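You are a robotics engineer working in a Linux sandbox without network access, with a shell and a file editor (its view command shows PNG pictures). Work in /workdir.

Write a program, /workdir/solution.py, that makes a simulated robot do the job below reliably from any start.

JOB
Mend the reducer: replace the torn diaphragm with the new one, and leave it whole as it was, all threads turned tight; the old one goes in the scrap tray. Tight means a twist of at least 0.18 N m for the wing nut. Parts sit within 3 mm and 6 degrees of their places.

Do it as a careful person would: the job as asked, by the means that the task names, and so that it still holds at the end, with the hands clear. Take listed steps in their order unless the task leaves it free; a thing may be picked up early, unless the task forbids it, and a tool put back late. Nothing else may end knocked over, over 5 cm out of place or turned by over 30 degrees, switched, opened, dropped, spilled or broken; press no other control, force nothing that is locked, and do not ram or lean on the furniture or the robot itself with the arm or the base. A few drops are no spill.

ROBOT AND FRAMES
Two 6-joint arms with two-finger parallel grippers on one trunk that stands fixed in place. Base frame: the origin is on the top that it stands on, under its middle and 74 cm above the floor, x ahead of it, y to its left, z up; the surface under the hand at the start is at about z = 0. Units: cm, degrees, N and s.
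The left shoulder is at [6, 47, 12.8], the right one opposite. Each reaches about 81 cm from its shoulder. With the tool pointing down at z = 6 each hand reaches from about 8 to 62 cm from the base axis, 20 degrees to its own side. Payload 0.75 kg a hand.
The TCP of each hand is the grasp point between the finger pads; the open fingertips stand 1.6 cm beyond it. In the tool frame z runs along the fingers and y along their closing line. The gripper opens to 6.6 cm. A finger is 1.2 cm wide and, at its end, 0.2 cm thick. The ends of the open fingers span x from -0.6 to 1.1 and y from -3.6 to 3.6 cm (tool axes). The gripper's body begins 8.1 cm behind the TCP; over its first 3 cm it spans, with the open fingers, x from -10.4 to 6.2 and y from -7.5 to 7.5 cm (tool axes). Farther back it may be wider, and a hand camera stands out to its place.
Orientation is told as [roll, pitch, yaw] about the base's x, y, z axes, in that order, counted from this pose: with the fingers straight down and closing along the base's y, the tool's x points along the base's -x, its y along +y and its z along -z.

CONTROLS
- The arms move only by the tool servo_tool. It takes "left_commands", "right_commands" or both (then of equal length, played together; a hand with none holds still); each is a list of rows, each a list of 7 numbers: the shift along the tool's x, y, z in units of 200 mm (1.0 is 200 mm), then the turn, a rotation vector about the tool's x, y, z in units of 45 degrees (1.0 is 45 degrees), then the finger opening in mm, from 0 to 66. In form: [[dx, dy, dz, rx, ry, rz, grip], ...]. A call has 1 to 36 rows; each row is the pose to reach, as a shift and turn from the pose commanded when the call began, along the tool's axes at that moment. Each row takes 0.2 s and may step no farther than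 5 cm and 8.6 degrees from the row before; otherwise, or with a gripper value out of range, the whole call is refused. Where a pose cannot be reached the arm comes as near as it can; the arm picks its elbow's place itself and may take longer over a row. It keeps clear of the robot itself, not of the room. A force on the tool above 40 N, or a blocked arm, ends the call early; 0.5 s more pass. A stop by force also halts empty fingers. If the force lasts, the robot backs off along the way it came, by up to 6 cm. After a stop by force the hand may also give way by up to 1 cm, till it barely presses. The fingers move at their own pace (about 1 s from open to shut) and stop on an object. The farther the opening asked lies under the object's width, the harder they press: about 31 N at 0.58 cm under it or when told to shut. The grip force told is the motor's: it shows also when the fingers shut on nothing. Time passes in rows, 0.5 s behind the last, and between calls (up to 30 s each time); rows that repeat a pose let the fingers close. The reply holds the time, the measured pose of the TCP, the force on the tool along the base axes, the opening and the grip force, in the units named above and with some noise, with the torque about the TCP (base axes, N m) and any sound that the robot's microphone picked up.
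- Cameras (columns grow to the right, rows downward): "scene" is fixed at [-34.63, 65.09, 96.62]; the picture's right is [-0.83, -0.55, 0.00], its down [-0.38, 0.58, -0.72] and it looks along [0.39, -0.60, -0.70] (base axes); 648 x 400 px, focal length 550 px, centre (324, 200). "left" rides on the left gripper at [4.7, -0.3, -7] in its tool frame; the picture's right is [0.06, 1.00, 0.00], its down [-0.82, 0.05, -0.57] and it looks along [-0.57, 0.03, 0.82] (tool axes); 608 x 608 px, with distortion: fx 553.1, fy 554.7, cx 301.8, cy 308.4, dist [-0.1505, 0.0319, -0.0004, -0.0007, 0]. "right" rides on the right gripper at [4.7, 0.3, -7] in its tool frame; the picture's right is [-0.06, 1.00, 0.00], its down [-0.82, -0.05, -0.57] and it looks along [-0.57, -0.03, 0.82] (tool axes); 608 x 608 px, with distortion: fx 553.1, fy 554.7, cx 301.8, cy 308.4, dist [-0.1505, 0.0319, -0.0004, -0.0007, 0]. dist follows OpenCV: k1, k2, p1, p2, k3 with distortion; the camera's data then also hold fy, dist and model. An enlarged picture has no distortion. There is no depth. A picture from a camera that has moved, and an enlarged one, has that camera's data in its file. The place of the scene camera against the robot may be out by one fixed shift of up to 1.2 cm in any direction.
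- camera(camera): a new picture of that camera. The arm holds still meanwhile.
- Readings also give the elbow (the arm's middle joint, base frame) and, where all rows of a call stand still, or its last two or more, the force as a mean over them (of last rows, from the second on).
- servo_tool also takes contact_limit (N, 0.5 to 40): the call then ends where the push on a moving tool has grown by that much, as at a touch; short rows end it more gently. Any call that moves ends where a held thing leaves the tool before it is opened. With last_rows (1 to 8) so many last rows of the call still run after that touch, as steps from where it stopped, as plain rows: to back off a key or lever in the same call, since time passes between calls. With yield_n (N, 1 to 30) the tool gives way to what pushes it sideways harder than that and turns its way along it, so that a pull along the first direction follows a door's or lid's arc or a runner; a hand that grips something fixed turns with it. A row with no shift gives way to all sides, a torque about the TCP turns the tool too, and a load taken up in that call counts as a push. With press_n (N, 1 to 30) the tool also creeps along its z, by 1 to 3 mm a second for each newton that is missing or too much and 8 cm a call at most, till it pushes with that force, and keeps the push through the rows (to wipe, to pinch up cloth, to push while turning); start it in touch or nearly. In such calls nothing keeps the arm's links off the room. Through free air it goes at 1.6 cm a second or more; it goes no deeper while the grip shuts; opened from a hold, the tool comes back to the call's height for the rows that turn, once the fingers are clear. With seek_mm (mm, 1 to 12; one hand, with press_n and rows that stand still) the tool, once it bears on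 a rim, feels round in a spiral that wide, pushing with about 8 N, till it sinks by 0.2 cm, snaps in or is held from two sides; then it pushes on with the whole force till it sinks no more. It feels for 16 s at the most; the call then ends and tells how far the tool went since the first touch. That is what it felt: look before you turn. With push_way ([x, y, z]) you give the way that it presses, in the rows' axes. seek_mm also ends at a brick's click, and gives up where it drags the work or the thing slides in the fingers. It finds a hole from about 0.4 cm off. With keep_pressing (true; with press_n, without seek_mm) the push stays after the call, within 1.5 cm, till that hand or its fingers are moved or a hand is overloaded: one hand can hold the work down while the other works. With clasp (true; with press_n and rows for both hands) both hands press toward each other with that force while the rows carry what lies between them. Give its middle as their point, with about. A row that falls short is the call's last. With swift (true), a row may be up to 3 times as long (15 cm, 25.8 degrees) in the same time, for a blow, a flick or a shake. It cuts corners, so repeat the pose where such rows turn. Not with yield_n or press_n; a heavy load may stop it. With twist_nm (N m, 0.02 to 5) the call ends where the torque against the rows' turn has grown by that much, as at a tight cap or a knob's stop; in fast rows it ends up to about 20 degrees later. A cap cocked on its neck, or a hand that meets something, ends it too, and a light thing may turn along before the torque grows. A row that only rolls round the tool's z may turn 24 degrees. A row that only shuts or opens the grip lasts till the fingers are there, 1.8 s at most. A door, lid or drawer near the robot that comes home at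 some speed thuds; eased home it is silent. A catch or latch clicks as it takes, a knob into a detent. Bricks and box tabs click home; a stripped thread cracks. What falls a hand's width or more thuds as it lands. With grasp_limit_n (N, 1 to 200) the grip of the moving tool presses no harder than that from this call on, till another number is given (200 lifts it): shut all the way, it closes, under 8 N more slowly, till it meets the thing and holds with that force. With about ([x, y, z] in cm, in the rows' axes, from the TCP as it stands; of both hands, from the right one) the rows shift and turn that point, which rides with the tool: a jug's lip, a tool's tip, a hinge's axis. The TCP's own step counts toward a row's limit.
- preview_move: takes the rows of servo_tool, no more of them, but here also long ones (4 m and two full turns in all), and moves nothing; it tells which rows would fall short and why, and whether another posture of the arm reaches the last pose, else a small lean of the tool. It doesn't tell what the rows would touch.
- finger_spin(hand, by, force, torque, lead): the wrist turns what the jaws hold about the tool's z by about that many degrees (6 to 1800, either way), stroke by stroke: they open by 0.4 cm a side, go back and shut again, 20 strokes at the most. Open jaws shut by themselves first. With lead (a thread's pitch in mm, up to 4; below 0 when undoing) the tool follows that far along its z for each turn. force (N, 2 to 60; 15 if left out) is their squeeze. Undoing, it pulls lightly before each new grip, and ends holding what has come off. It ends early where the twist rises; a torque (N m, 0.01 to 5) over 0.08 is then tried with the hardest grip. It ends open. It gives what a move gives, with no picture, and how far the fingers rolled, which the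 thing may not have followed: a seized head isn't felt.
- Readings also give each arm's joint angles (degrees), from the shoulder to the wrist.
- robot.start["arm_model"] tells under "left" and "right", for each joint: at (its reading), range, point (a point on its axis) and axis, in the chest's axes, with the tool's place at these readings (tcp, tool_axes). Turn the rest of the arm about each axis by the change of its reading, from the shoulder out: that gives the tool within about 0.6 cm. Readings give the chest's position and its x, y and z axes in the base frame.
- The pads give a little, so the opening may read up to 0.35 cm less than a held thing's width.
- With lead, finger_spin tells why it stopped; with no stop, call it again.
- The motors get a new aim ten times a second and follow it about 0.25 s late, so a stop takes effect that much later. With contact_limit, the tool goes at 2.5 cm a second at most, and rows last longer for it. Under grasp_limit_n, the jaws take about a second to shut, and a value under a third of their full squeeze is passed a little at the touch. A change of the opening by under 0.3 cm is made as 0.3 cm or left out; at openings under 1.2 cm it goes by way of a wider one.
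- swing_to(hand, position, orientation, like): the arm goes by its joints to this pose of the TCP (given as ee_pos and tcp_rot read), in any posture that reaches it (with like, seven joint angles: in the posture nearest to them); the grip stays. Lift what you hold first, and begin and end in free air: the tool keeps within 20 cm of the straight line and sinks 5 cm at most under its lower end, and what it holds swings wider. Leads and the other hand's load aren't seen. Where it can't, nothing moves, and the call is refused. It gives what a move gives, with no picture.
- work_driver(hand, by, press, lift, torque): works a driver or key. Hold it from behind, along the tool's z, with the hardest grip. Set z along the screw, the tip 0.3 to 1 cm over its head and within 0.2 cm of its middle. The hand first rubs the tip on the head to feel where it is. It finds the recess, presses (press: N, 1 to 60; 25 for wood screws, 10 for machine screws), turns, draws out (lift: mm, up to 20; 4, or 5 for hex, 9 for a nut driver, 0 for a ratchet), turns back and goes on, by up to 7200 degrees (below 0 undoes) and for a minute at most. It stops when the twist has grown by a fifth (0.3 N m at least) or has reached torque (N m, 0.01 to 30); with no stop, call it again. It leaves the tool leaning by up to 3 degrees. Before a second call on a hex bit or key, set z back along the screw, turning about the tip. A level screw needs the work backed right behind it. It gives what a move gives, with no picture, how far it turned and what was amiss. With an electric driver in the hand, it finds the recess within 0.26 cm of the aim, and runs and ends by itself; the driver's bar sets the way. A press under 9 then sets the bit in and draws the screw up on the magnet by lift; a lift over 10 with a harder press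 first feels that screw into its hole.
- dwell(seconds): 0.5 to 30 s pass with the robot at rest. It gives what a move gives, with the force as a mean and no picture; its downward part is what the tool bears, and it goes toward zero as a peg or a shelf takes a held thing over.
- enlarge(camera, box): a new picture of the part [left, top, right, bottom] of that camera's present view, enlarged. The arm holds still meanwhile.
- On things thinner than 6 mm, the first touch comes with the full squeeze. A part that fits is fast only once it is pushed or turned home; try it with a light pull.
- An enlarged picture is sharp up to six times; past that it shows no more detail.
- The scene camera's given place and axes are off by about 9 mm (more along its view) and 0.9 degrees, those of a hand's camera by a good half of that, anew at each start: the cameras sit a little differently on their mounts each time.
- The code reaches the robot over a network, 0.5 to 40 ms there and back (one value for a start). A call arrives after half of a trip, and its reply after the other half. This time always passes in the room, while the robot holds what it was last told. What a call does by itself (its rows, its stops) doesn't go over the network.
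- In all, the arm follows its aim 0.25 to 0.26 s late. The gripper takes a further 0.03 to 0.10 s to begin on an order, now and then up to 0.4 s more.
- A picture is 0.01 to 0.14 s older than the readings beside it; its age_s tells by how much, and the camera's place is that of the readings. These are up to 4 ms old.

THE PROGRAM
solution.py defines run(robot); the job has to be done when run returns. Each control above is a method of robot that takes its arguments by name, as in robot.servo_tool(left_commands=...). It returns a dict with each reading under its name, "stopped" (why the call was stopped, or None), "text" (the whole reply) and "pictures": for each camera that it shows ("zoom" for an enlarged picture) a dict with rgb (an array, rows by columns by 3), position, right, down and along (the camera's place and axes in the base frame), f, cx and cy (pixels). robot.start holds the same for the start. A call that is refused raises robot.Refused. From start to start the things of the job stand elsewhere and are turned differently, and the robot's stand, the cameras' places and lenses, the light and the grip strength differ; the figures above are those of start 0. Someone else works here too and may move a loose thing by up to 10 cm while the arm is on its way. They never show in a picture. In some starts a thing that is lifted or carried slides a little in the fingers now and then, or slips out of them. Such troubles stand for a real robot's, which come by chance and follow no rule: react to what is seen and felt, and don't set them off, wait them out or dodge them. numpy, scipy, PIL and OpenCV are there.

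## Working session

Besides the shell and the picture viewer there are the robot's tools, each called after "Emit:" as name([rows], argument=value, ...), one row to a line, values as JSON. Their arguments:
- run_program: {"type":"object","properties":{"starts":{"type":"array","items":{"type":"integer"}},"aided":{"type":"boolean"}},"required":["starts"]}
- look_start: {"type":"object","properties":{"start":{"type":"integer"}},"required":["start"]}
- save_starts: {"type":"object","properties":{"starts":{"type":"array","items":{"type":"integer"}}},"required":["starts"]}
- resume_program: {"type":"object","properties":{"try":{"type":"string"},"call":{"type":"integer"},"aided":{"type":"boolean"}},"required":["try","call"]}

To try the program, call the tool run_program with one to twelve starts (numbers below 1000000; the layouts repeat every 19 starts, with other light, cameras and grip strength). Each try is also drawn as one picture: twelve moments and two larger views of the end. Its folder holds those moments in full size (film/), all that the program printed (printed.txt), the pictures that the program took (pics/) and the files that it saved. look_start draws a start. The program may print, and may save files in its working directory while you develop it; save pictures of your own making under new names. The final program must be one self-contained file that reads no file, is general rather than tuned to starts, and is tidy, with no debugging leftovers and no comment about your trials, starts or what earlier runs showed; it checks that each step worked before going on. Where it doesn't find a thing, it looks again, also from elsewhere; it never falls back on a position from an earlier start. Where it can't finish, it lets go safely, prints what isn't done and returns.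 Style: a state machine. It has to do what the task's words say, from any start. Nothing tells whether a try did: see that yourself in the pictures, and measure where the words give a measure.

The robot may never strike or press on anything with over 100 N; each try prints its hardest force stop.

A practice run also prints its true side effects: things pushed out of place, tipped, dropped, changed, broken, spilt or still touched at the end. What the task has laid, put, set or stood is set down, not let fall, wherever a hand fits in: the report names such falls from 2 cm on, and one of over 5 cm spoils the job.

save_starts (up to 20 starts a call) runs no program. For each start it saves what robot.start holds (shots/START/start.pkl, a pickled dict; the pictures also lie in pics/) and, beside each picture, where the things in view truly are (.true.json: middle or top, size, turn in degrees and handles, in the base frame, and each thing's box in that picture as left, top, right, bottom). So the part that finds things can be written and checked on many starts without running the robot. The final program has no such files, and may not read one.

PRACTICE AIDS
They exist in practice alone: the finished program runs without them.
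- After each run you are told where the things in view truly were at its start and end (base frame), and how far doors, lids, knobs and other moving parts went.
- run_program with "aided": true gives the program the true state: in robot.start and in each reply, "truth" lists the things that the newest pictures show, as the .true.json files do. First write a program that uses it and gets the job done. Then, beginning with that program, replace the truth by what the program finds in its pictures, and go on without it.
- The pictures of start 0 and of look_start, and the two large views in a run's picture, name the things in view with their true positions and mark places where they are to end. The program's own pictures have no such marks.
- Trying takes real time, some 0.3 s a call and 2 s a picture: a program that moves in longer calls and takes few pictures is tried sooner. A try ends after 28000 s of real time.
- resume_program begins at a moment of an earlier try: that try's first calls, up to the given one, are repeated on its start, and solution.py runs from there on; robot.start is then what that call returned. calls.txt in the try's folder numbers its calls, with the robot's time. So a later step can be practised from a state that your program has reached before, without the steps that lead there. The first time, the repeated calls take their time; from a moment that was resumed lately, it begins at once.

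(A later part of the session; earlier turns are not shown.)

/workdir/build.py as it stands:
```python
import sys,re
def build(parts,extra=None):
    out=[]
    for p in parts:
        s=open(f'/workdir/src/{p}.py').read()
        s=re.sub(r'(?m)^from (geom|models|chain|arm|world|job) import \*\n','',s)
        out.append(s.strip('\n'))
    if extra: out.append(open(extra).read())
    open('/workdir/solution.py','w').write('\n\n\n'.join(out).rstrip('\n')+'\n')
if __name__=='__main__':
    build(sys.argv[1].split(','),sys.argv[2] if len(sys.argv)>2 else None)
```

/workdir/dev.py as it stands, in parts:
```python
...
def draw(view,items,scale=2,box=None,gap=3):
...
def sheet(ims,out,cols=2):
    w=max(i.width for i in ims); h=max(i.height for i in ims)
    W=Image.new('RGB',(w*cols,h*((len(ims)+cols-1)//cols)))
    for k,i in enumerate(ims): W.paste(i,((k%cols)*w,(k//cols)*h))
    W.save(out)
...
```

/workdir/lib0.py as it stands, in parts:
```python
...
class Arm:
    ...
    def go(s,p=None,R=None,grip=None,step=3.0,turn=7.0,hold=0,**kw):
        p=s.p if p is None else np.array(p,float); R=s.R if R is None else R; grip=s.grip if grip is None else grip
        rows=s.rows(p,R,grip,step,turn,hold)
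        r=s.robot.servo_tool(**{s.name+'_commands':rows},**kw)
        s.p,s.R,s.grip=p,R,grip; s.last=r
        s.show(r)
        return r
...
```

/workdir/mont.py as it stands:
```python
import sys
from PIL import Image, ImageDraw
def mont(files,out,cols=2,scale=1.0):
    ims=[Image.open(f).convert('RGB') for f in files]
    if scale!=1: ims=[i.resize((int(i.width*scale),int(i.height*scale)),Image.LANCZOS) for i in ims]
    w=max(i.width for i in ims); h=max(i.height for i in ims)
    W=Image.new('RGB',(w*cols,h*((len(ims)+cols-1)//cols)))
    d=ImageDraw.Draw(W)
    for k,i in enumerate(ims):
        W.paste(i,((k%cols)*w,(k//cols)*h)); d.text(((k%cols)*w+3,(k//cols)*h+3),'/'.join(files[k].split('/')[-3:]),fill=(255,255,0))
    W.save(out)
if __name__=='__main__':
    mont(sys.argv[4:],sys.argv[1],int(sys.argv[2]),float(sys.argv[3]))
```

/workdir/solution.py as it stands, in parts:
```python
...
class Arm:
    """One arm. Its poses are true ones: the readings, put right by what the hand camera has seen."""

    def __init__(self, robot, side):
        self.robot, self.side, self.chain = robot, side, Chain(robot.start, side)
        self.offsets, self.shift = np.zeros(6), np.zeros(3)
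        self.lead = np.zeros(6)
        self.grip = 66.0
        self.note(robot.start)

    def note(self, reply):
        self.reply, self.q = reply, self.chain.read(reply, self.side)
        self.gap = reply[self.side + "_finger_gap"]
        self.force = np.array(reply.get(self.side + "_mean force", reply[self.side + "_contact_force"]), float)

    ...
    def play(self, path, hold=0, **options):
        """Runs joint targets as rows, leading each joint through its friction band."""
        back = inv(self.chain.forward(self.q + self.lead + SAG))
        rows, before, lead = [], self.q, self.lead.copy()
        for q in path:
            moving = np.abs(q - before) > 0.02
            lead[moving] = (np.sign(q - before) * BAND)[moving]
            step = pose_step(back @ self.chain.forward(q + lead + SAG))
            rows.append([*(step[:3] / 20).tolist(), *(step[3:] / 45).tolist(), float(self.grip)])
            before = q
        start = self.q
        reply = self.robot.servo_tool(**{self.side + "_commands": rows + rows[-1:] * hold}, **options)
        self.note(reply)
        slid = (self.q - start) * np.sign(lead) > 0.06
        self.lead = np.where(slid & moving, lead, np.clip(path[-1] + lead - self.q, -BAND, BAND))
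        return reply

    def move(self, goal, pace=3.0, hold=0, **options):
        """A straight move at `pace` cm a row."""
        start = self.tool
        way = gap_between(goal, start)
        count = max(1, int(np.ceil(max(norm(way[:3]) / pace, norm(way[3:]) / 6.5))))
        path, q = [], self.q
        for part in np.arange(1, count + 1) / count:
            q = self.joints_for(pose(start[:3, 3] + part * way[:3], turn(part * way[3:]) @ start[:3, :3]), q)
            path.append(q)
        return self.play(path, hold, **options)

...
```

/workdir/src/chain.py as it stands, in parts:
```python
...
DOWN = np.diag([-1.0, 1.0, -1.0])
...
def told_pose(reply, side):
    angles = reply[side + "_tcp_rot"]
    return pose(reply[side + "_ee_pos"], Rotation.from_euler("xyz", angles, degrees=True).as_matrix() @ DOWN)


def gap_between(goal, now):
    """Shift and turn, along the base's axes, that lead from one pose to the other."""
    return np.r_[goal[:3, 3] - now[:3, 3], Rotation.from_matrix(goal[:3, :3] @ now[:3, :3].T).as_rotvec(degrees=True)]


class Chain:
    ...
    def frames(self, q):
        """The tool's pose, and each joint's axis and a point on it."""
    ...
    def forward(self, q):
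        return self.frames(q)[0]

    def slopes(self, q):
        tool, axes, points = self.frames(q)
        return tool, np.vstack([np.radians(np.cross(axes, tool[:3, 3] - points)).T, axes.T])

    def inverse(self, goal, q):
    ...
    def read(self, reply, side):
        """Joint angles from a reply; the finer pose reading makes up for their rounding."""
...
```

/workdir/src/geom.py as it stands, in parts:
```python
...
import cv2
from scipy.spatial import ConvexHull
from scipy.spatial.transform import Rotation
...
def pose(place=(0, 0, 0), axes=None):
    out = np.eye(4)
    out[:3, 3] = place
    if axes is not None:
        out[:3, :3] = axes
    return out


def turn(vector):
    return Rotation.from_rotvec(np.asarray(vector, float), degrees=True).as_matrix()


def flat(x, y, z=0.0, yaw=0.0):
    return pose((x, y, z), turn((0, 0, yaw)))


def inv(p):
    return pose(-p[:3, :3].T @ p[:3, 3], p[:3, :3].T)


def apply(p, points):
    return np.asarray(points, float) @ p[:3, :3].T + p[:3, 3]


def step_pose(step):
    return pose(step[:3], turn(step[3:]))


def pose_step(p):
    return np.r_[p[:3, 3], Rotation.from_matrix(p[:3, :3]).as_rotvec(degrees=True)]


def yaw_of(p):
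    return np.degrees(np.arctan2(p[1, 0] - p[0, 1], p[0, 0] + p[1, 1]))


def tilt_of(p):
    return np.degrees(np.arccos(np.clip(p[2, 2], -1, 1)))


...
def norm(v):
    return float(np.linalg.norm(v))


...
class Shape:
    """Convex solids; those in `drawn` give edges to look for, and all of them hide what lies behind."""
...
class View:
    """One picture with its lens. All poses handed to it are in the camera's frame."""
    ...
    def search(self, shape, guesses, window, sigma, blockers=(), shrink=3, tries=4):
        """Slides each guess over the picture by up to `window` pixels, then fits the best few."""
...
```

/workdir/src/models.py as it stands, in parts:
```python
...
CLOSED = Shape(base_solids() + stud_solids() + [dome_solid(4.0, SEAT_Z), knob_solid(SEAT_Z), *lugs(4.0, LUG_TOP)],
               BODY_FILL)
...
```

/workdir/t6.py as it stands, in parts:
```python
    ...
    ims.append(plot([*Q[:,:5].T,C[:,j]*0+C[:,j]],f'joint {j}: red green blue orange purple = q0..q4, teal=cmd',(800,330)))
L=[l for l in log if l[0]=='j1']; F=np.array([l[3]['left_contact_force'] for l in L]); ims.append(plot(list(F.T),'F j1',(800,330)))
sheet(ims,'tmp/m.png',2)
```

View /workdir/tmp/m.png

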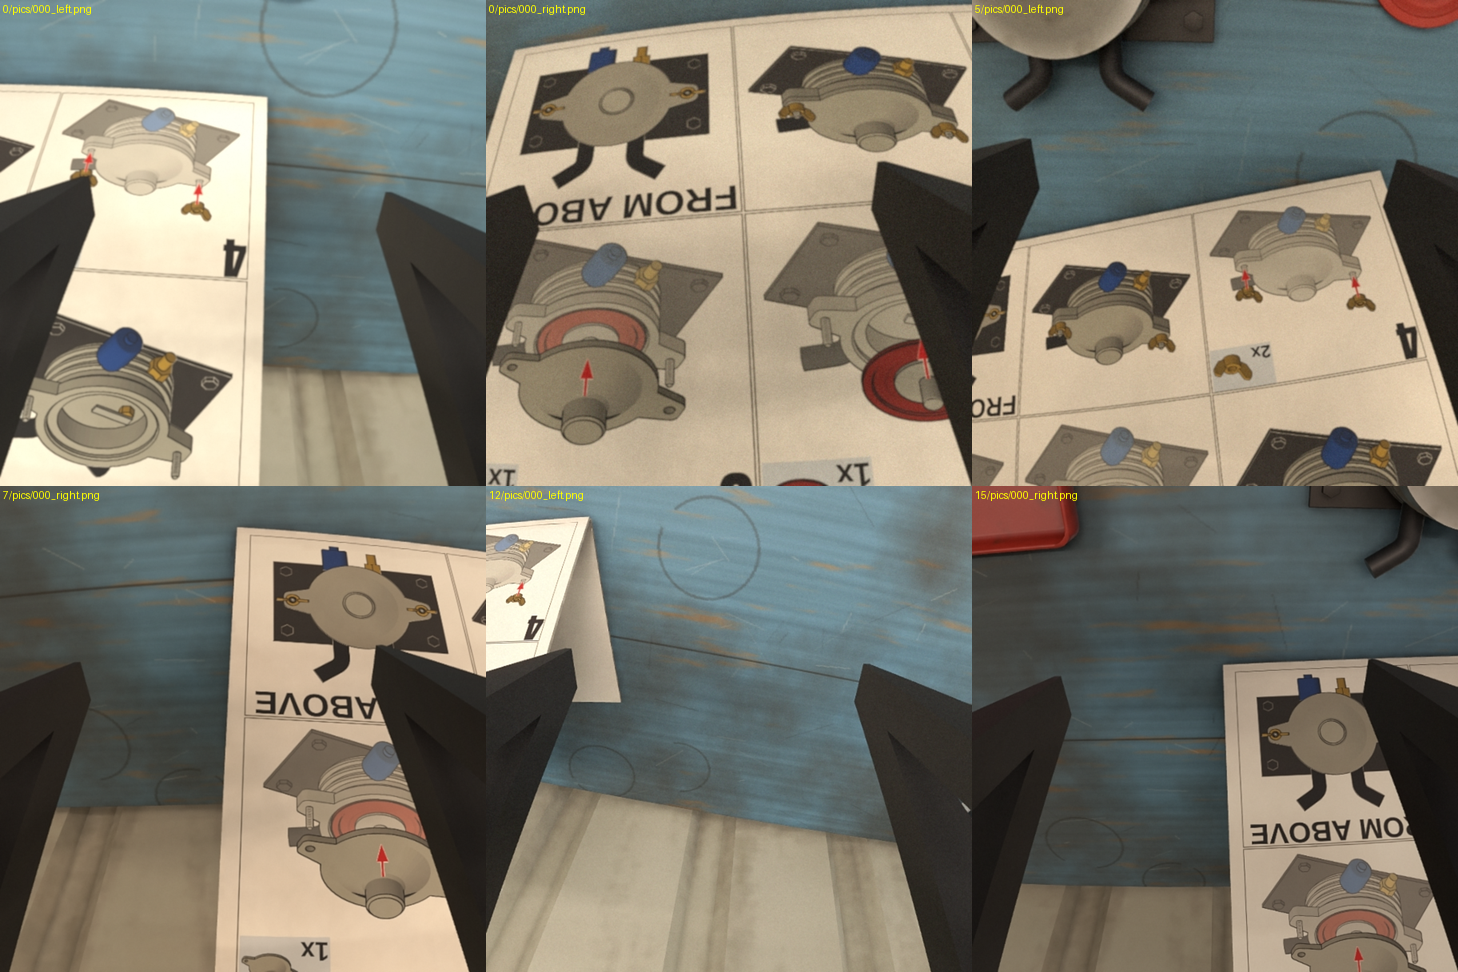

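```bash
cd /workdir && cat > t8.py <<'EOF'
from dev import *
np.set_printoptions(suppress=True,linewidth=200,precision=3)
def nominal(side):
    s=1 if side=='left' else -1
    return pose((4.7,-0.3*s,-7),Rotation.from_matrix(np.array([[0.06*s,0.998,-0.002*s],[-0.816,0.048*s,-0.576],[-0.575,0.036*s,0.818]]).T).as_matrix())
P=dict(ax=0.83,az=1.64,bx=-0.18,bz=1.7,th=0.13,adx=0.19,ady=0.10,bdx=-0.41,bdy=0.114,ody=0.475,y0=0.0)
def mk(P,gap=6.6):
    g=type('o',(),P); L=6
    c=[(g.ax,0,g.az),(g.ax,g.th,g.az),(g.bx,0,g.bz),(g.bx,g.th,g.bz),
       (g.ax+L*g.adx,L*g.ady,g.az-L),(g.ax+L*g.adx,g.th+L*g.ody,g.az-L),(g.bx+L*g.bdx,L*g.bdy,g.bz-L),(g.bx+L*g.bdx,g.th+L*g.ody,g.bz-L)]
    return [np.array([(x,s*(gap/2+y+g.y0),z) for x,y,z in c]) for s in (-1,1)]
if __name__=='__main__':
    sh=Shape(mk(P),crease=170); data=[]; ims=[]; T=[]
    for s in range(19):
        st=pickle.load(open(f'shots/{s}/start.pkl','rb'))
        for side in ('left','right'):
            v=View(st['pictures'][side]); N=nominal(side)
            from chain import told_pose
            told=inv(told_pose(st,side))@v.told
            g=[inv(pose((-0.575*d,0,0.818*d))@N) for d in (-0.6,-0.3,0,0.3,0.6)]
            f=v.search(sh,g,70,[.5,.5,.5,1,1,1],tries=3)
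            print(s,side,round(f.score,2),f.count,pose_step(inv(N)@inv(f.at)),'told',pose_step(inv(N)@told),st[side+'_finger_gap'])
            data.append([v,f.at,[]]); 
    sheet([draw(v,[(sh,at)],0.8) for v,at,_ in data[:9]],'tmp/m.png',3)
    pickle.dump([d[1] for d in data],open('tmp/fat.pkl','wb'))
EOF
python3 t8.py
```

```text
0 left 0.84 287 [ 0.07  -0.175 -0.222  1.67   0.129  0.061] told [-0.115 -0.021 -0.063  0.143 -0.152 -0.021] 6.6
0 right 0.56 291 [-0.022 -0.086  0.543  0.867  1.659 -0.371] told [ 0.023 -0.078  0.041  0.173  0.117  0.076] 6.6
1 left 0.87 279 [-0.631 -0.162  0.548  1.517  0.137 -0.006] told [ 0.207 -0.042 -0.078  0.073  0.001 -0.066] 6.6
1 right 0.86 301 [ 0.296  0.082  0.269  1.325 -0.546 -0.239] told [-0.052 -0.004  0.08   0.067  0.202  0.045] 6.6
2 left 0.89 291 [-0.271  0.267  0.524  1.318  0.26  -0.006] told [-0.012  0.12   0.029  0.079 -0.066 -0.008] 6.59
2 right 0.64 274 [0.268 0.115 0.992 0.106 0.576 0.411] told [-0.039 -0.071  0.025  0.073  0.111  0.079] 6.59
3 left 0.86 293 [-0.501  0.056  0.261  0.984  0.339  0.163] told [ 0.152  0.002 -0.06   0.033 -0.053 -0.081] 6.59
3 right 0.87 247 [-0.773 -0.135  0.44   0.412 -0.75   0.272] told [-0.033 -0.026  0.079  0.063  0.174  0.026] 6.59
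4 left 0.6 287 [-0.456 -0.123  0.574  1.038  0.386  0.603] told [ 0.166 -0.049 -0.068  0.07  -0.124 -0.038] 6.6
4 right 0.87 260 [-0.613  0.08   0.378  0.994 -0.319  0.315] told [-0.045 -0.002  0.046  0.061  0.123  0.102] 6.6
5 left 0.41 293 [-0.51   0.23   0.561  0.43   0.549  0.346] told [ 0.151  0.078  0.033  0.111 -0.005  0.025] 6.61
5 right 0.89 280 [ 0.4   -0.328  0.702  1.463 -0.263 -0.071] told [-0.08  -0.081  0.053  0.058  0.152  0.103] 6.61
6 left 0.79 276 [ 0.398 -0.082 -0.433  1.271  0.481  0.077] told [-0.025  0.17   0.032  0.04  -0.099 -0.083] 6.6
6 right 0.84 291 [ 0.061  0.111 -0.312  1.387 -0.957  0.513] told [-0.087 -0.129  0.031  0.     0.037  0.031] 6.6
7 left 0.83 299 [-0.055  0.113 -0.431  1.338  0.043 -0.087] told [-0.146 -0.021 -0.053  0.031 -0.064  0.032] 6.6
7 right 0.85 301 [ 0.249  0.082 -0.256  0.98   0.2   -0.072] told [ 0.034 -0.082  0.025  0.046  0.134  0.101] 6.6
8 left 0.83 263 [ 0.283 -0.542  0.051  0.818  0.64  -0.761] told [ 0.121 -0.059 -0.123  0.093 -0.144 -0.082] 6.59
8 right 0.88 305 [ 0.188  0.526 -0.447  1.459 -0.502  0.426] told [ 0.01   0.002  0.06   0.007 -0.019  0.02 ] 6.59
9 left 0.89 303 [-0.293  0.313  0.132  0.842  0.546 -0.068] told [-0.079 -0.058 -0.116  0.185 -0.08  -0.085] 6.6
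9 right 0.89 277 [ 0.318  0.393  0.831  1.425 -0.68  -0.717] told [ 0.026 -0.057  0.036  0.136  0.103  0.099] 6.6
10 left 0.86 301 [-0.46   0.186 -0.07   1.191  0.154  0.022] told [-0.113  0.107 -0.026  0.118  0.022 -0.026] 6.6
10 right 0.84 282 [-0.462 -0.246 -0.768  0.594 -0.288 -0.294] told [ 0.017 -0.154  0.012  0.139  0.159  0.085] 6.6
11 left 0.88 273 [ 0.32  -0.387 -0.35   1.043  0.497  0.017] told [-0.078 -0.097 -0.129  0.036 -0.061 -0.056] 6.6
11 right 0.84 286 [ 0.341  0.266  0.672  1.58  -0.46  -0.093] told [ 0.045 -0.054  0.056  0.046  0.123  0.068] 6.6
12 left 0.87 287 [ 0.156  0.151 -0.382  1.559  0.368  0.157] told [-0.151 -0.044 -0.09   0.029  0.055 -0.053] 6.6
12 right 0.82 273 [ 0.638 -0.032  0.222  1.415  0.074 -1.122] told [ 0.009 -0.053  0.035  0.101  0.217  0.032] 6.6
13 left 0.85 309 [-0.264  0.609 -0.142  1.409 -0.036  0.296] told [-0.158  0.093 -0.044  0.091 -0.134 -0.04 ] 6.6
13 right 0.88 280 [ 0.026  0.245  0.798  1.734 -0.091 -0.104] told [ 0.017 -0.134  0.016  0.119  0.067  0.102] 6.6
14 left 0.86 273 [-0.008 -0.293  0.468  1.607  0.559  0.071] told [-0.122  0.113  0.003  0.118 -0.019 -0.083] 6.6
14 right 0.83 287 [-0.127 -0.41  -0.72   0.663 -0.466  0.359] told [ 0.002 -0.114  0.04   0.041  0.063  0.039] 6.6
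15 left 0.85 263 [ 0.223 -0.264  0.499  1.041  0.845 -0.017] told [ 0.185 -0.001 -0.047  0.047 -0.032 -0.192] 6.59
15 right 0.86 290 [-0.003 -0.266  0.092  1.093 -0.203 -0.045] told [-0.044 -0.017  0.085  0.125  0.124 -0.049] 6.59
16 left 0.86 280 [-0.45  -0.287  0.829  0.903  0.386  0.285] told [ 0.013  0.144  0.034 -0.032 -0.059 -0.083] 6.61
16 right 0.85 301 [ 0.156  0.226 -0.724  0.973 -0.229 -0.051] told [-0.068 -0.092  0.023  0.069  0.143  0.033] 6.61
17 left 0.59 287 [ 0.185 -0.21  -0.236  1.054 -0.118  0.63 ] told [-0.12   0.005  0.245  0.167 -0.137 -0.047] 6.59
17 right 0.88 297 [ 0.187  0.186  0.214  0.961 -0.702  0.045] told [ 0.021 -0.08   0.025  0.106  0.054  0.023] 6.59
18 left 0.88 291 [ 0.062  0.112 -0.386  1.047  0.203 -0.355] told [ 0.027 -0.128 -0.158  0.001 -0.101 -0.101] 6.61
18 right 0.87 286 [ 0.113  0.506  0.626  1.3   -0.121  0.209] told [-0.006 -0.054  0.085 -0.029  0.104  0.035] 6.61
```

View /workdir/tmp/m.png

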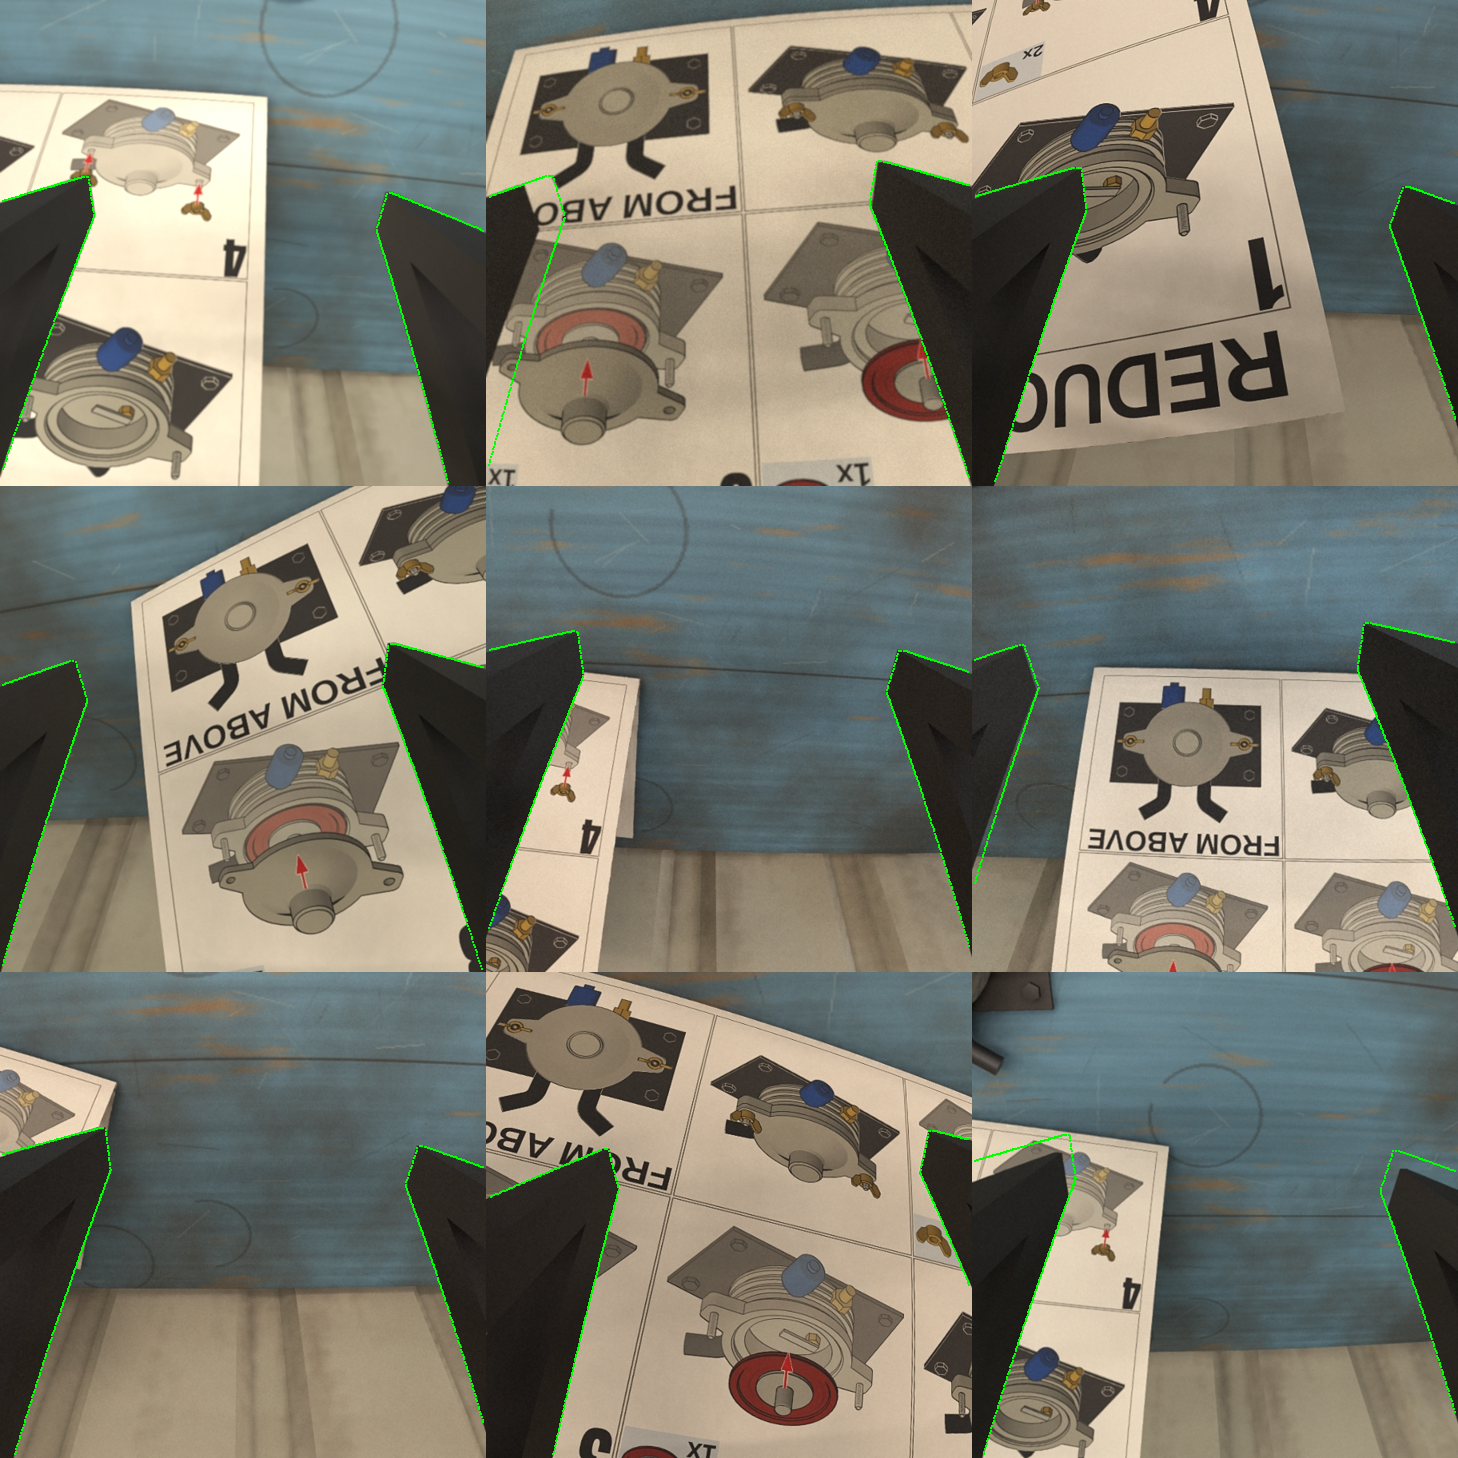

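```bash
cd /workdir && cat >> src/models.py <<'EOF'


def fingers(gap):
    """Both fingers in the tool's frame."""
    corners = [(0.83, 0, 1.64), (0.83, 0.13, 1.64), (-0.18, 0, 1.7), (-0.18, 0.13, 1.7),
               (1.97, 0.6, -4.36), (1.97, 2.98, -4.36), (-2.64, 0.68, -4.3), (-2.64, 2.98, -4.3)]
    return Shape([(np.array(corners) + (0, gap / 2, 0)) * (1, side, 1) for side in (-1, 1)], crease=170)
EOF
cat > src/arm.py <<'EOF'
from chain import *
from models import *

BAND = np.array([0.14, 0.65, 0.28, 0.04, 0.04, 0.1])
SAG = np.array([0.0, -0.9, -0.3, 0.0, 0.0, 0.0])
SPREAD = np.array([4, 3, 3, 4, 4, 5, 1.5, 1.5, 0.15, 0.5, 0.5, 0.5, 0.5, 0.5, 0.5])


def down(x, y, z, yaw=0.0):
    return flat(x, y, z, yaw) @ pose(axes=DOWN)


def softened(info, shift, angle):
    """Square root of a fit's information, after allowing for errors that the fit cannot see."""
    spread = np.linalg.inv(info + 1e-4 * np.eye(6)) + np.diag(np.repeat([shift, angle], 3) ** 2)
    return np.linalg.cholesky(np.linalg.inv(spread)).T


class Arm:
    """One arm. Its poses are true ones: the readings, put right by what the hand camera has seen."""

    def __init__(self, robot, side):
        self.robot, self.side, self.chain = robot, side, Chain(robot.start, side)
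        s = 1 if side == "left" else -1
        axes = np.array([[0.06 * s, 0.998, -0.002 * s], [-0.816, 0.048 * s, -0.576], [-0.575, 0.036 * s, 0.818]])
        self.built_mount = pose((4.7, -0.3 * s, -7), Rotation.from_matrix(axes.T).as_matrix())
        self.errors = np.zeros(15)
        self.sightings, self.finger_fit = [], None
        self.lead, self.grip = np.zeros(6), 66.0
        self.note(robot.start)

    def note(self, reply):
        self.reply, self.q = reply, self.chain.read(reply, self.side)
        self.gap = reply[self.side + "_finger_gap"]
        self.force = np.array(reply.get(self.side + "_mean force", reply[self.side + "_contact_force"]), float)

    # -- calibration: six joint offsets, a shift of the base and the camera's seat

    def tool_at(self, q, errors):
        return pose(errors[6:9]) @ self.chain.forward(q + errors[:6])

    def mount_at(self, errors):
        return self.built_mount @ step_pose(errors[9:])

    @property
    def tool(self):
        return self.tool_at(self.q, self.errors)

    @property
    def mount(self):
        return self.mount_at(self.errors)

    def joints_for(self, goal, near):
        return self.chain.inverse(pose(-self.errors[6:9]) @ goal, near + self.errors[:6]) - self.errors[:6]

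    def calibrate(self):
        def misses(errors):
            mount, out = self.mount_at(errors), [errors / SPREAD]
            if self.finger_fit is not None:
                out.append(softened(self.finger_fit.info, 0.03, 1.0) @ pose_step(inv(mount @ self.finger_fit.at)))
            for q, seen, weight, place in self.sightings:
                out.append(weight @ pose_step(inv(self.tool_at(q, errors) @ mount @ seen) @ place))
            return np.concatenate(out)

        result = least_squares(misses, self.errors, x_scale=SPREAD, loss="soft_l1", f_scale=2.0, max_nfev=12)
        self.errors = result.x
        return result

    def look(self):
        view = View(self.robot.camera(camera=self.side)["pictures"][self.side])
        view.q = self.q
        return view

    def find_fingers(self, view):
        guesses = [inv(self.built_mount @ pose((0, 0, d))) for d in np.arange(-1.2, 1.3, 0.3)]
        fit = view.search(fingers(self.gap), guesses, 80, [0.5, 0.5, 0.5, 1, 1, 1], tries=6)
        if fit.score > (self.finger_fit.score if self.finger_fit else 0.7):
            self.finger_fit = fit
            self.calibrate()
        return fit

    # -- motion

    def play(self, path, hold=0, **options):
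        """Runs joint targets as rows, leading each joint through its friction band."""
        back = inv(self.chain.forward(self.q + self.lead + SAG))
        rows, before, lead = [], self.q, self.lead.copy()
        for q in path:
            moving = np.abs(q - before) > 0.02
            lead[moving] = (np.sign(q - before) * BAND)[moving]
            step = pose_step(back @ self.chain.forward(q + lead + SAG))
            rows.append([*(step[:3] / 20).tolist(), *(step[3:] / 45).tolist(), float(self.grip)])
            before = q
        start = self.q
        reply = self.send(rows + rows[-1:] * hold, **options)
        slid = (self.q - start) * np.sign(lead) > 0.06
        self.lead = np.where(slid & moving, lead, np.clip(path[-1] + lead - self.q, -BAND, BAND))
        return reply

    def send(self, rows, **options):
        self.note(self.robot.servo_tool(**{self.side + "_commands": rows}, **options))
        return self.reply

    def move(self, goal, pace=3.0, hold=0, **options):
        """A straight move at `pace` cm a row."""
        start = self.tool
        way = gap_between(goal, start)
        count = max(1, int(np.ceil(max(norm(way[:3]) / pace, norm(way[3:]) / 6.5))))
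        path, q = [], self.q
        for part in np.arange(1, count + 1) / count:
            q = self.joints_for(pose(start[:3, 3] + part * way[:3], turn(part * way[3:]) @ start[:3, :3]), q)
            path.append(q)
        return self.play(path, hold, **options)

    def settle(self, goal, close=(0.05, 0.05, 0.1), tries=8):
        for k in range(tries):
            way = gap_between(goal, self.tool)
            if norm(way[3:]) < 1.0 and norm(way[:3] / close) < 1:
                return k
            if norm(way[3:]) > 0.8 or abs(way[2]) > 0.8 * close[2] or norm(way[:2]) > 0.25:
                change = self.joints_for(goal, self.q) - self.q
            else:
                change = np.zeros(6)
                change[3:5] = np.linalg.lstsq(self.chain.slopes(self.q + self.errors[:6])[1][:2, 3:5], way[:2], rcond=None)[0]
            self.play([self.q + 0.85 * change], 1)
        return tries

    def set_grip(self, width, **options):
        self.grip = float(np.clip(10 * width, 0, 66))
        return self.send([[0, 0, 0, 0, 0, 0, self.grip]] * 2, **options)

    def roll(self, angle, sink=0.0, pace=23.0, hold=0, **options):
        count = int(np.ceil(abs(angle) / pace))
        rows = [[0, 0, sink / 20 * k / count, 0, 0, angle / 45 * k / count, self.grip] for k in range(1, count + 1)]
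        return self.send(rows + rows[-1:] * hold, **options)
EOF
sed -i 's/^from scipy.spatial import ConvexHull/from scipy.optimize import least_squares\nfrom scipy.spatial import ConvexHull/' src/geom.py
cat > xlib.py <<'EOF'
import pickle
np.set_printoptions(suppress=True,linewidth=200,precision=2)
def truth_of(r,name): return [t for t in r.get('truth',[]) if t['name']==name]
def sight(a,red,window=130,wide=True,shape=None,add=True):
    v=a.look(); 
    if a.finger_fit is None or a.finger_fit.score<0.8: a.find_fingers(v)
    cam=a.tool@a.mount; bl=[(fingers(a.gap),inv(a.mount))]
    g=[inv(cam)@red@flat(0,0,dz,y) for y in (range(-12,13,3) if wide else (-2,0,2)) for dz in ((-1,0,1) if wide else (0,))]
    f=v.search(shape or CLOSED,g,window,[2,2,2,5,5,8],bl)
    e=pose_step(inv(red)@cam@f.at)
    if f.score>0.5 and add:
        a.sightings.append((a.q,f.at,softened(f.info,0.05,0.15),red)); a.calibrate()
    print(a.side,'sight',round(f.score,2),f.count,e)
    return v,f
def calib(a,red,yaw0):
    c=red[:3,3]
    for k,(dy,z,d) in enumerate([(0,19,9),(45,15,6),(-45,15,6),(0,13,5),(0,22,12)]):
        y=yaw0+dy; p=c[:2]-d*np.array([np.cos(np.radians(y)),np.sin(np.radians(y))])
        a.move(down(*p,z,y),hold=1); sight(a,red,130 if k==0 else 60,k==0)
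    print('errors',a.errors,'finger',a.finger_fit.score,pose_step(a.mount@a.finger_fit.at))
def show(a,tag=''):
    r=a.reply; s=a.side
    print(tag,'t',r['time'],'tool',a.tool[:3,3],'yaw %.1f'%yaw_of(a.tool@pose(axes=DOWN)),'tilt %.1f'%(180-tilt_of(a.tool)),'q6 %.0f'%a.q[5],'F',a.force,'T',r[s+'_wrist_torque'],'gap',a.gap,'N',r[s+'_finger_force'],r['stopped'])
def nuts(robot,cam='scene'):
    r=robot.camera(camera=cam); print([(t['name'],t.get('middle',t.get('top')),t.get('turn')) for t in r['truth'] if 'nut' in t['name']])
EOF
python3 - <<'EOF'
import json,pickle,sys
sys.path.insert(0,'src')
from chain import *
print(json.load(open('shots/0/pics/000_scene.true.json')))
st=pickle.load(open('shots/0/start.pkl','rb'))
c=Chain(st,'left'); T,ax,pt=c.frames(c.at); print(apply(inv(T),pt[5]),T[:3,:3].T@ax[5],c.range)
EOF
```

```text
{'time_s': 0.0, 'things': [{'name': 'new diaphragm', 'centre': [22.4, 20.3, 1.1], 'size': [8.4, 8.4, 2.1], 'yaw': 78.0, 'tilt': 0, 'foot_top_z': [0.0, 2.1], 'box': [188, 284, 228, 318]}, {'name': 'reducer cover', 'centre': [14.5, 4.0, 7.1], 'size': [15.0, 10.4, 4.2], 'yaw': -90.0, 'tilt': 0, 'foot_top_z': [5.0, 9.2], 'box': [258, 230, 306, 277]}, {'name': 'wing nut', 'centre': [14.5, 10.6, 6.5], 'size': [3.2, 1.4, 1.7], 'yaw': -90.0, 'tilt': 0, 'foot_top_z': [5.6, 7.3], 'box': [258, 261, 268, 274]}, {'name': 'wing nut', 'centre': [14.5, -2.6, 6.5], 'size': [3.2, 1.4, 1.7], 'yaw': -90.0, 'tilt': 0, 'foot_top_z': [5.6, 7.3], 'box': [295, 223, 304, 234]}, {'name': 'scrap', 'top': [14.5, -27.0, 0.4], 'size': [14.4, 12.4], 'yaw': -90.0}, {'name': 'leaflet', 'centre': [43.0, -0.9, 13.3], 'size': [42.0, 19.3, 26.5], 'yaw': -89.0, 'tilt': 0, 'foot_top_z': [0.0, 26.5], 'box': [90, 77, 283, 277]}, {'name': 'scrap tray', 'centre': [14.5, -27.0, 1.4], 'size':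 [15.0, 13.0, 2.8], 'yaw': -90.0, 'tilt': 0, 'foot_top_z': [0.0, 2.8], 'box': [319, 156, 391, 213]}]}
[-6.00024533e-04 -1.14744754e-03 -9.50046832e+00] [-8.00547263e-04 -5.12733485e-07 -9.99999680e-01] [[-175.  175.]
 [-104.   70.]
 [   2.  178.]
 [-175.  175.]
 [-105.  126.]
 [-175.  175.]]
```

```bash
cd /workdir && cat > e2.py <<'EOF'
def run(robot):
    c=truth_of(robot.start,'reducer cover')[0]['centre']; red=flat(c[0],c[1])
    a=Arm(robot,'left'); b=Arm(robot,'right')
    b.move(down(18,-25,28))
    a.move(down(20,25,28))
    calib(a,red,-70)
    a.move(down(c[0],c[1]+6.6,13,-70)); a.move(down(c[0],c[1]+6.6,11,0),hold=1)
    v,f=sight(a,red,40,False)
    here=a.tool@a.mount@f.at; p=apply(here,(0,6.6,0))
    a.set_grip(4.4)
    G=down(p[0],p[1],p[2]+5.6+0.5+1.67,0)
    a.move(pose((0,0,1.5))@G,hold=1); print(a.settle(pose((0,0,1.5))@G)); show(a,'above'); a.look()
    a.move(G,pace=0.5,hold=1); print(a.settle(G)); show(a,'at'); a.look()
    pickle.dump((a.errors,a.lead),open('cal.pkl','wb'))
    a.set_grip(0); show(a,'shut'); a.look(); nuts(robot,'left')
    r=robot.finger_spin(hand='left',by=-360,force=15,lead=-1); a.note(r); print(r['text']); show(a,'spun'); nuts(robot,'left')
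EOF
cat xlib.py e2.py > tmp/x.py; python3 build.py geom,models,chain,arm tmp/x.py
```

```text
(no output)
```

Emit:
run_program(starts=[0], aided=true)

```text
start 0: the program ran to its end; ended at 60 s after 41 calls; force stops 0; side effects: gr nut0 is still touched; picture: runs/011_start0/film.png
truly, at the start (base frame, cm): new diaphragm middle [22.4, 20.3, 1.1], turned 78.0 degrees; reducer cover middle [14.5, 4.0, 7.1], turned -90.0 degrees; wing nut middle [14.5, 10.6, 6.5], turned -90.0 degrees; wing nut middle [14.5, -2.6, 6.5], turned -90.0 degrees; scrap top [14.5, -27.0, 0.4], turned -90.0 degrees; leaflet middle [43.0, -0.9, 13.3], turned -89.0 degrees; scrap tray middle [14.5, -27.0, 1.4], turned -90.0 degrees
truly, at the end (base frame, cm): new diaphragm middle [22.4, 20.3, 1.1], turned 78.0 degrees; reducer cover middle [14.5, 4.0, 7.1], turned -90.0 degrees; wing nut middle [14.5, 10.6, 6.5], turned -98.0 degrees; wing nut middle [14.5, -2.6, 6.5], turned -90.0 degrees; scrap top [14.5, -27.0, 0.4], turned -90.0 degrees; scrap tray middle [14.5, -27.0, 1.4], turned -90.0 degrees; leaflet middle [43.0, -0.9, 13.3], turned -89.0 degrees
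left sight 0.6 809 [ 0.44 -0.39  0.09 -0.39 -1.85 -2.09]
left sight 0.6 932 [ 0.14  0.1  -0.07  0.49 -0.33  0.1 ]
left sight 0.6 919 [-0.01 -0.06  0.02 -0.08 -0.22  0.03]
left sight 0.61 909 [-0.01  0.   -0.01  0.05  0.1   0.04]
left sight 0.6 715 [ 0.02  0.07 -0.02 -0.05  0.06 -0.  ]
errors [-0.32 -0.2   0.15  1.54  0.23  1.49  0.2   0.03  0.05  0.09 -0.3  -0.22  0.83 -0.09 -0.16] finger 0.8051299855944263 [ 0.    0.   -0.    0.26 -0.94  0.23]
left sight 0.64 440 [-0.01  0.02  0.   -0.07  0.39  0.05]
8
above t 31.1 tool [14.44 10.57  9.38] yaw -0.5 tilt 0.1 q6 75 F [ 0.   0.5 -2. ] T [0.02, 0.06, -0.02] gap 4.4 N 0.2 None
8
at t 39.9 tool [14.49 10.62  7.82] yaw 0.2 tilt 0.2 q6 76 F [-0.4  1.8 -2.7] T [-0.23, -0.02, 0.02] gap 4.4 N 0.0 None
shut t 41.5 tool [14.53 10.58  7.84] yaw 0.2 tilt 0.3 q6 76 F [ 0.11 -1.12 -1.26] T [0.15, 0.05, 0.01] gap 3.08 N 31.1 None
[('wing nut', None, None), ('wing nut', None, None)]
time: 60.4
left_ee_pos: [14.58, 10.49, 7.38]
left_tcp_rot: [-1.3, 0.0, 63.8]
left_contact_force: [-0.5, -0.9, 3.2]
left_mean force: [-0.2, -0.59, 3.69]
left_wrist_torque: [0.11, -0.07, -0.03]
left_finger_gap: 1.24
left_finger_force: 30.9
left_joint angles: [77.3, 9.3, 0.0, 108.7, -1.1, 61.1, 141.5]
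left_elbow: [8.4, 36.5, 41.41]
right_ee_pos: [17.94, -25.29, 28.0]
right_tcp_rot: [0.7, -0.3, 0.0]
right_contact_force: [0.4, 2.3, 0.6]
right_mean force: [0.73, 1.05, 0.17]
right_wrist_torque: [-0.02, 0.03, 0.0]
right_finger_gap: 6.6
right_finger_force: 0.0
right_joint angles: [61.1, -20.8, 0.0, 101.2, 0.1, 98.8, 61.1]
right_elbow: [3.48, -51.49, 42.99]
chest position: [-0.01, 0.03, 12.81]
chest axes: [[1.0, 0.0, 0.0], [0.0, 1.0, 0.0], [0.0, 0.0, 1.0]]
fingers rolled: -38.0
strokes: 1
stopped: the grip shut on nothing
spun t 60.4 tool [14.48 10.61  7.49] yaw 66.3 tilt 0.7 q6 142 F [-0.2  -0.59  3.69] T [0.11, -0.07, -0.03] gap 1.24 N 30.9 the grip shut on nothing
[('wing nut', None, None), ('wing nut', None, None)]
```

```bash
cd /workdir && cat runs/011_start0/calls.txt | cut -c1-150 | tail -22; ls runs/011_start0/pics runs/011_start0/film; python3 mont.py tmp/m.png 3 0.8 $(ls runs/011_start0/pics/*left.png | tail -6)
```

```text
20 26.5 s servo_tool
21 27.4 s servo_tool
22 28.3 s servo_tool
23 29.2 s servo_tool
24 30.2 s servo_tool
25 31.1 s servo_tool
26 31.1 s camera
27 32.6 s servo_tool
28 33.5 s servo_tool
29 34.4 s servo_tool
30 35.4 s servo_tool
31 36.3 s servo_tool
32 37.2 s servo_tool
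33 38.1 s servo_tool
34 39.0 s servo_tool
35 39.9 s servo_tool
36 39.9 s camera
37 41.5 s servo_tool
38 41.5 s camera
39 41.5 s camera
40 60.4 s finger_spin
41 60.4 s camera
runs/011_start0/film:
00_0s.png
01_7s.png
02_13s.png
03_13s.png
04_19s.png
05_24s.png
06_29s.png
07_34s.png
08_40s.png
09_40s.png
10_60s.png
11_60s.png

runs/011_start0/pics:
000_left.json
000_left.png
000_right.json
000_right.png
000_scene.json
000_scene.png
005_left.json
005_left.png
007_left.json
007_left.png
010_left.json
010_left.png
012_left.json
012_left.png
014_left.json
014_left.png
018_left.json
018_left.png
031_left.json
031_left.png
043_left.json
043_left.png
045_left.json
045_left.png
046_left.json
046_left.png
049_left.json
049_left.png
```

View /workdir/tmp/m.png

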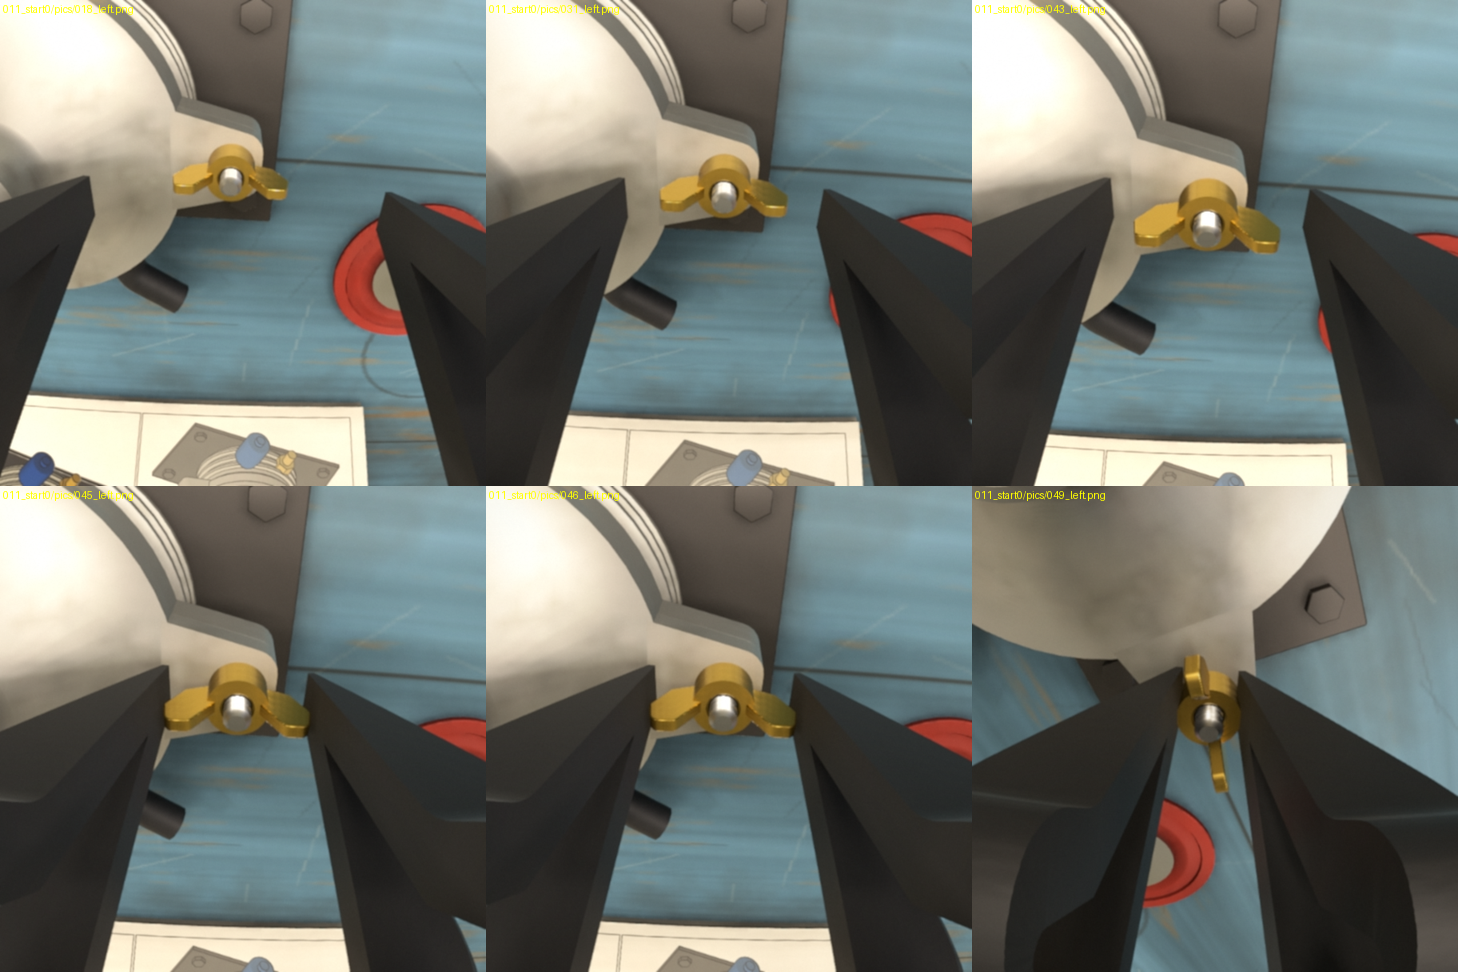

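```bash
cd /workdir && sed -i "s/t.get('middle',t.get('top')),t.get('turn')/t['centre'],t['yaw'],t['tilt']/" xlib.py && cat > e2.py <<'EOF'
def run(robot):
    c=truth_of(robot.start,'reducer cover')[0]['centre']; red=flat(c[0],c[1])
    a=Arm(robot,'left'); b=Arm(robot,'right')
    b.move(down(18,-25,28))
    a.move(down(20,25,28))
    calib(a,red,-70)
    a.move(down(c[0],c[1]+6.6,13,-90)); a.move(down(c[0],c[1]+6.6,11,-90),hold=1)
    v,f=sight(a,red,40,False)
    here=a.tool@a.mount@f.at; p=apply(here,(0,6.6,0))
    a.set_grip(4.2)
    G=down(p[0],p[1],p[2]+5.6+0.3+1.67,-90)
    a.move(pose((0,0,1.5))@G,hold=1); print(a.settle(pose((0,0,1.5))@G,(.1,.1,.3))); show(a,'above')
    a.move(G,pace=0.5,hold=1); print(a.settle(G,(.08,.08,.1))); show(a,'at'); a.look()
    a.set_grip(0); show(a,'shut'); nuts(robot,'left')
    for k in range(6):
        a.roll(-10,hold=1); show(a,'r%d'%k); nuts(robot,'left')
    a.roll(-120); show(a,'r'); nuts(robot,'left')
    for k in range(6):
        a.set_grip(4.2); a.roll(180); a.set_grip(0); a.roll(-180,sink=-0.05); show(a,'s%d'%k); nuts(robot,'left')
EOF
cat xlib.py e2.py > tmp/x.py; python3 build.py geom,models,chain,arm tmp/x.py
```

```text
(no output)
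```

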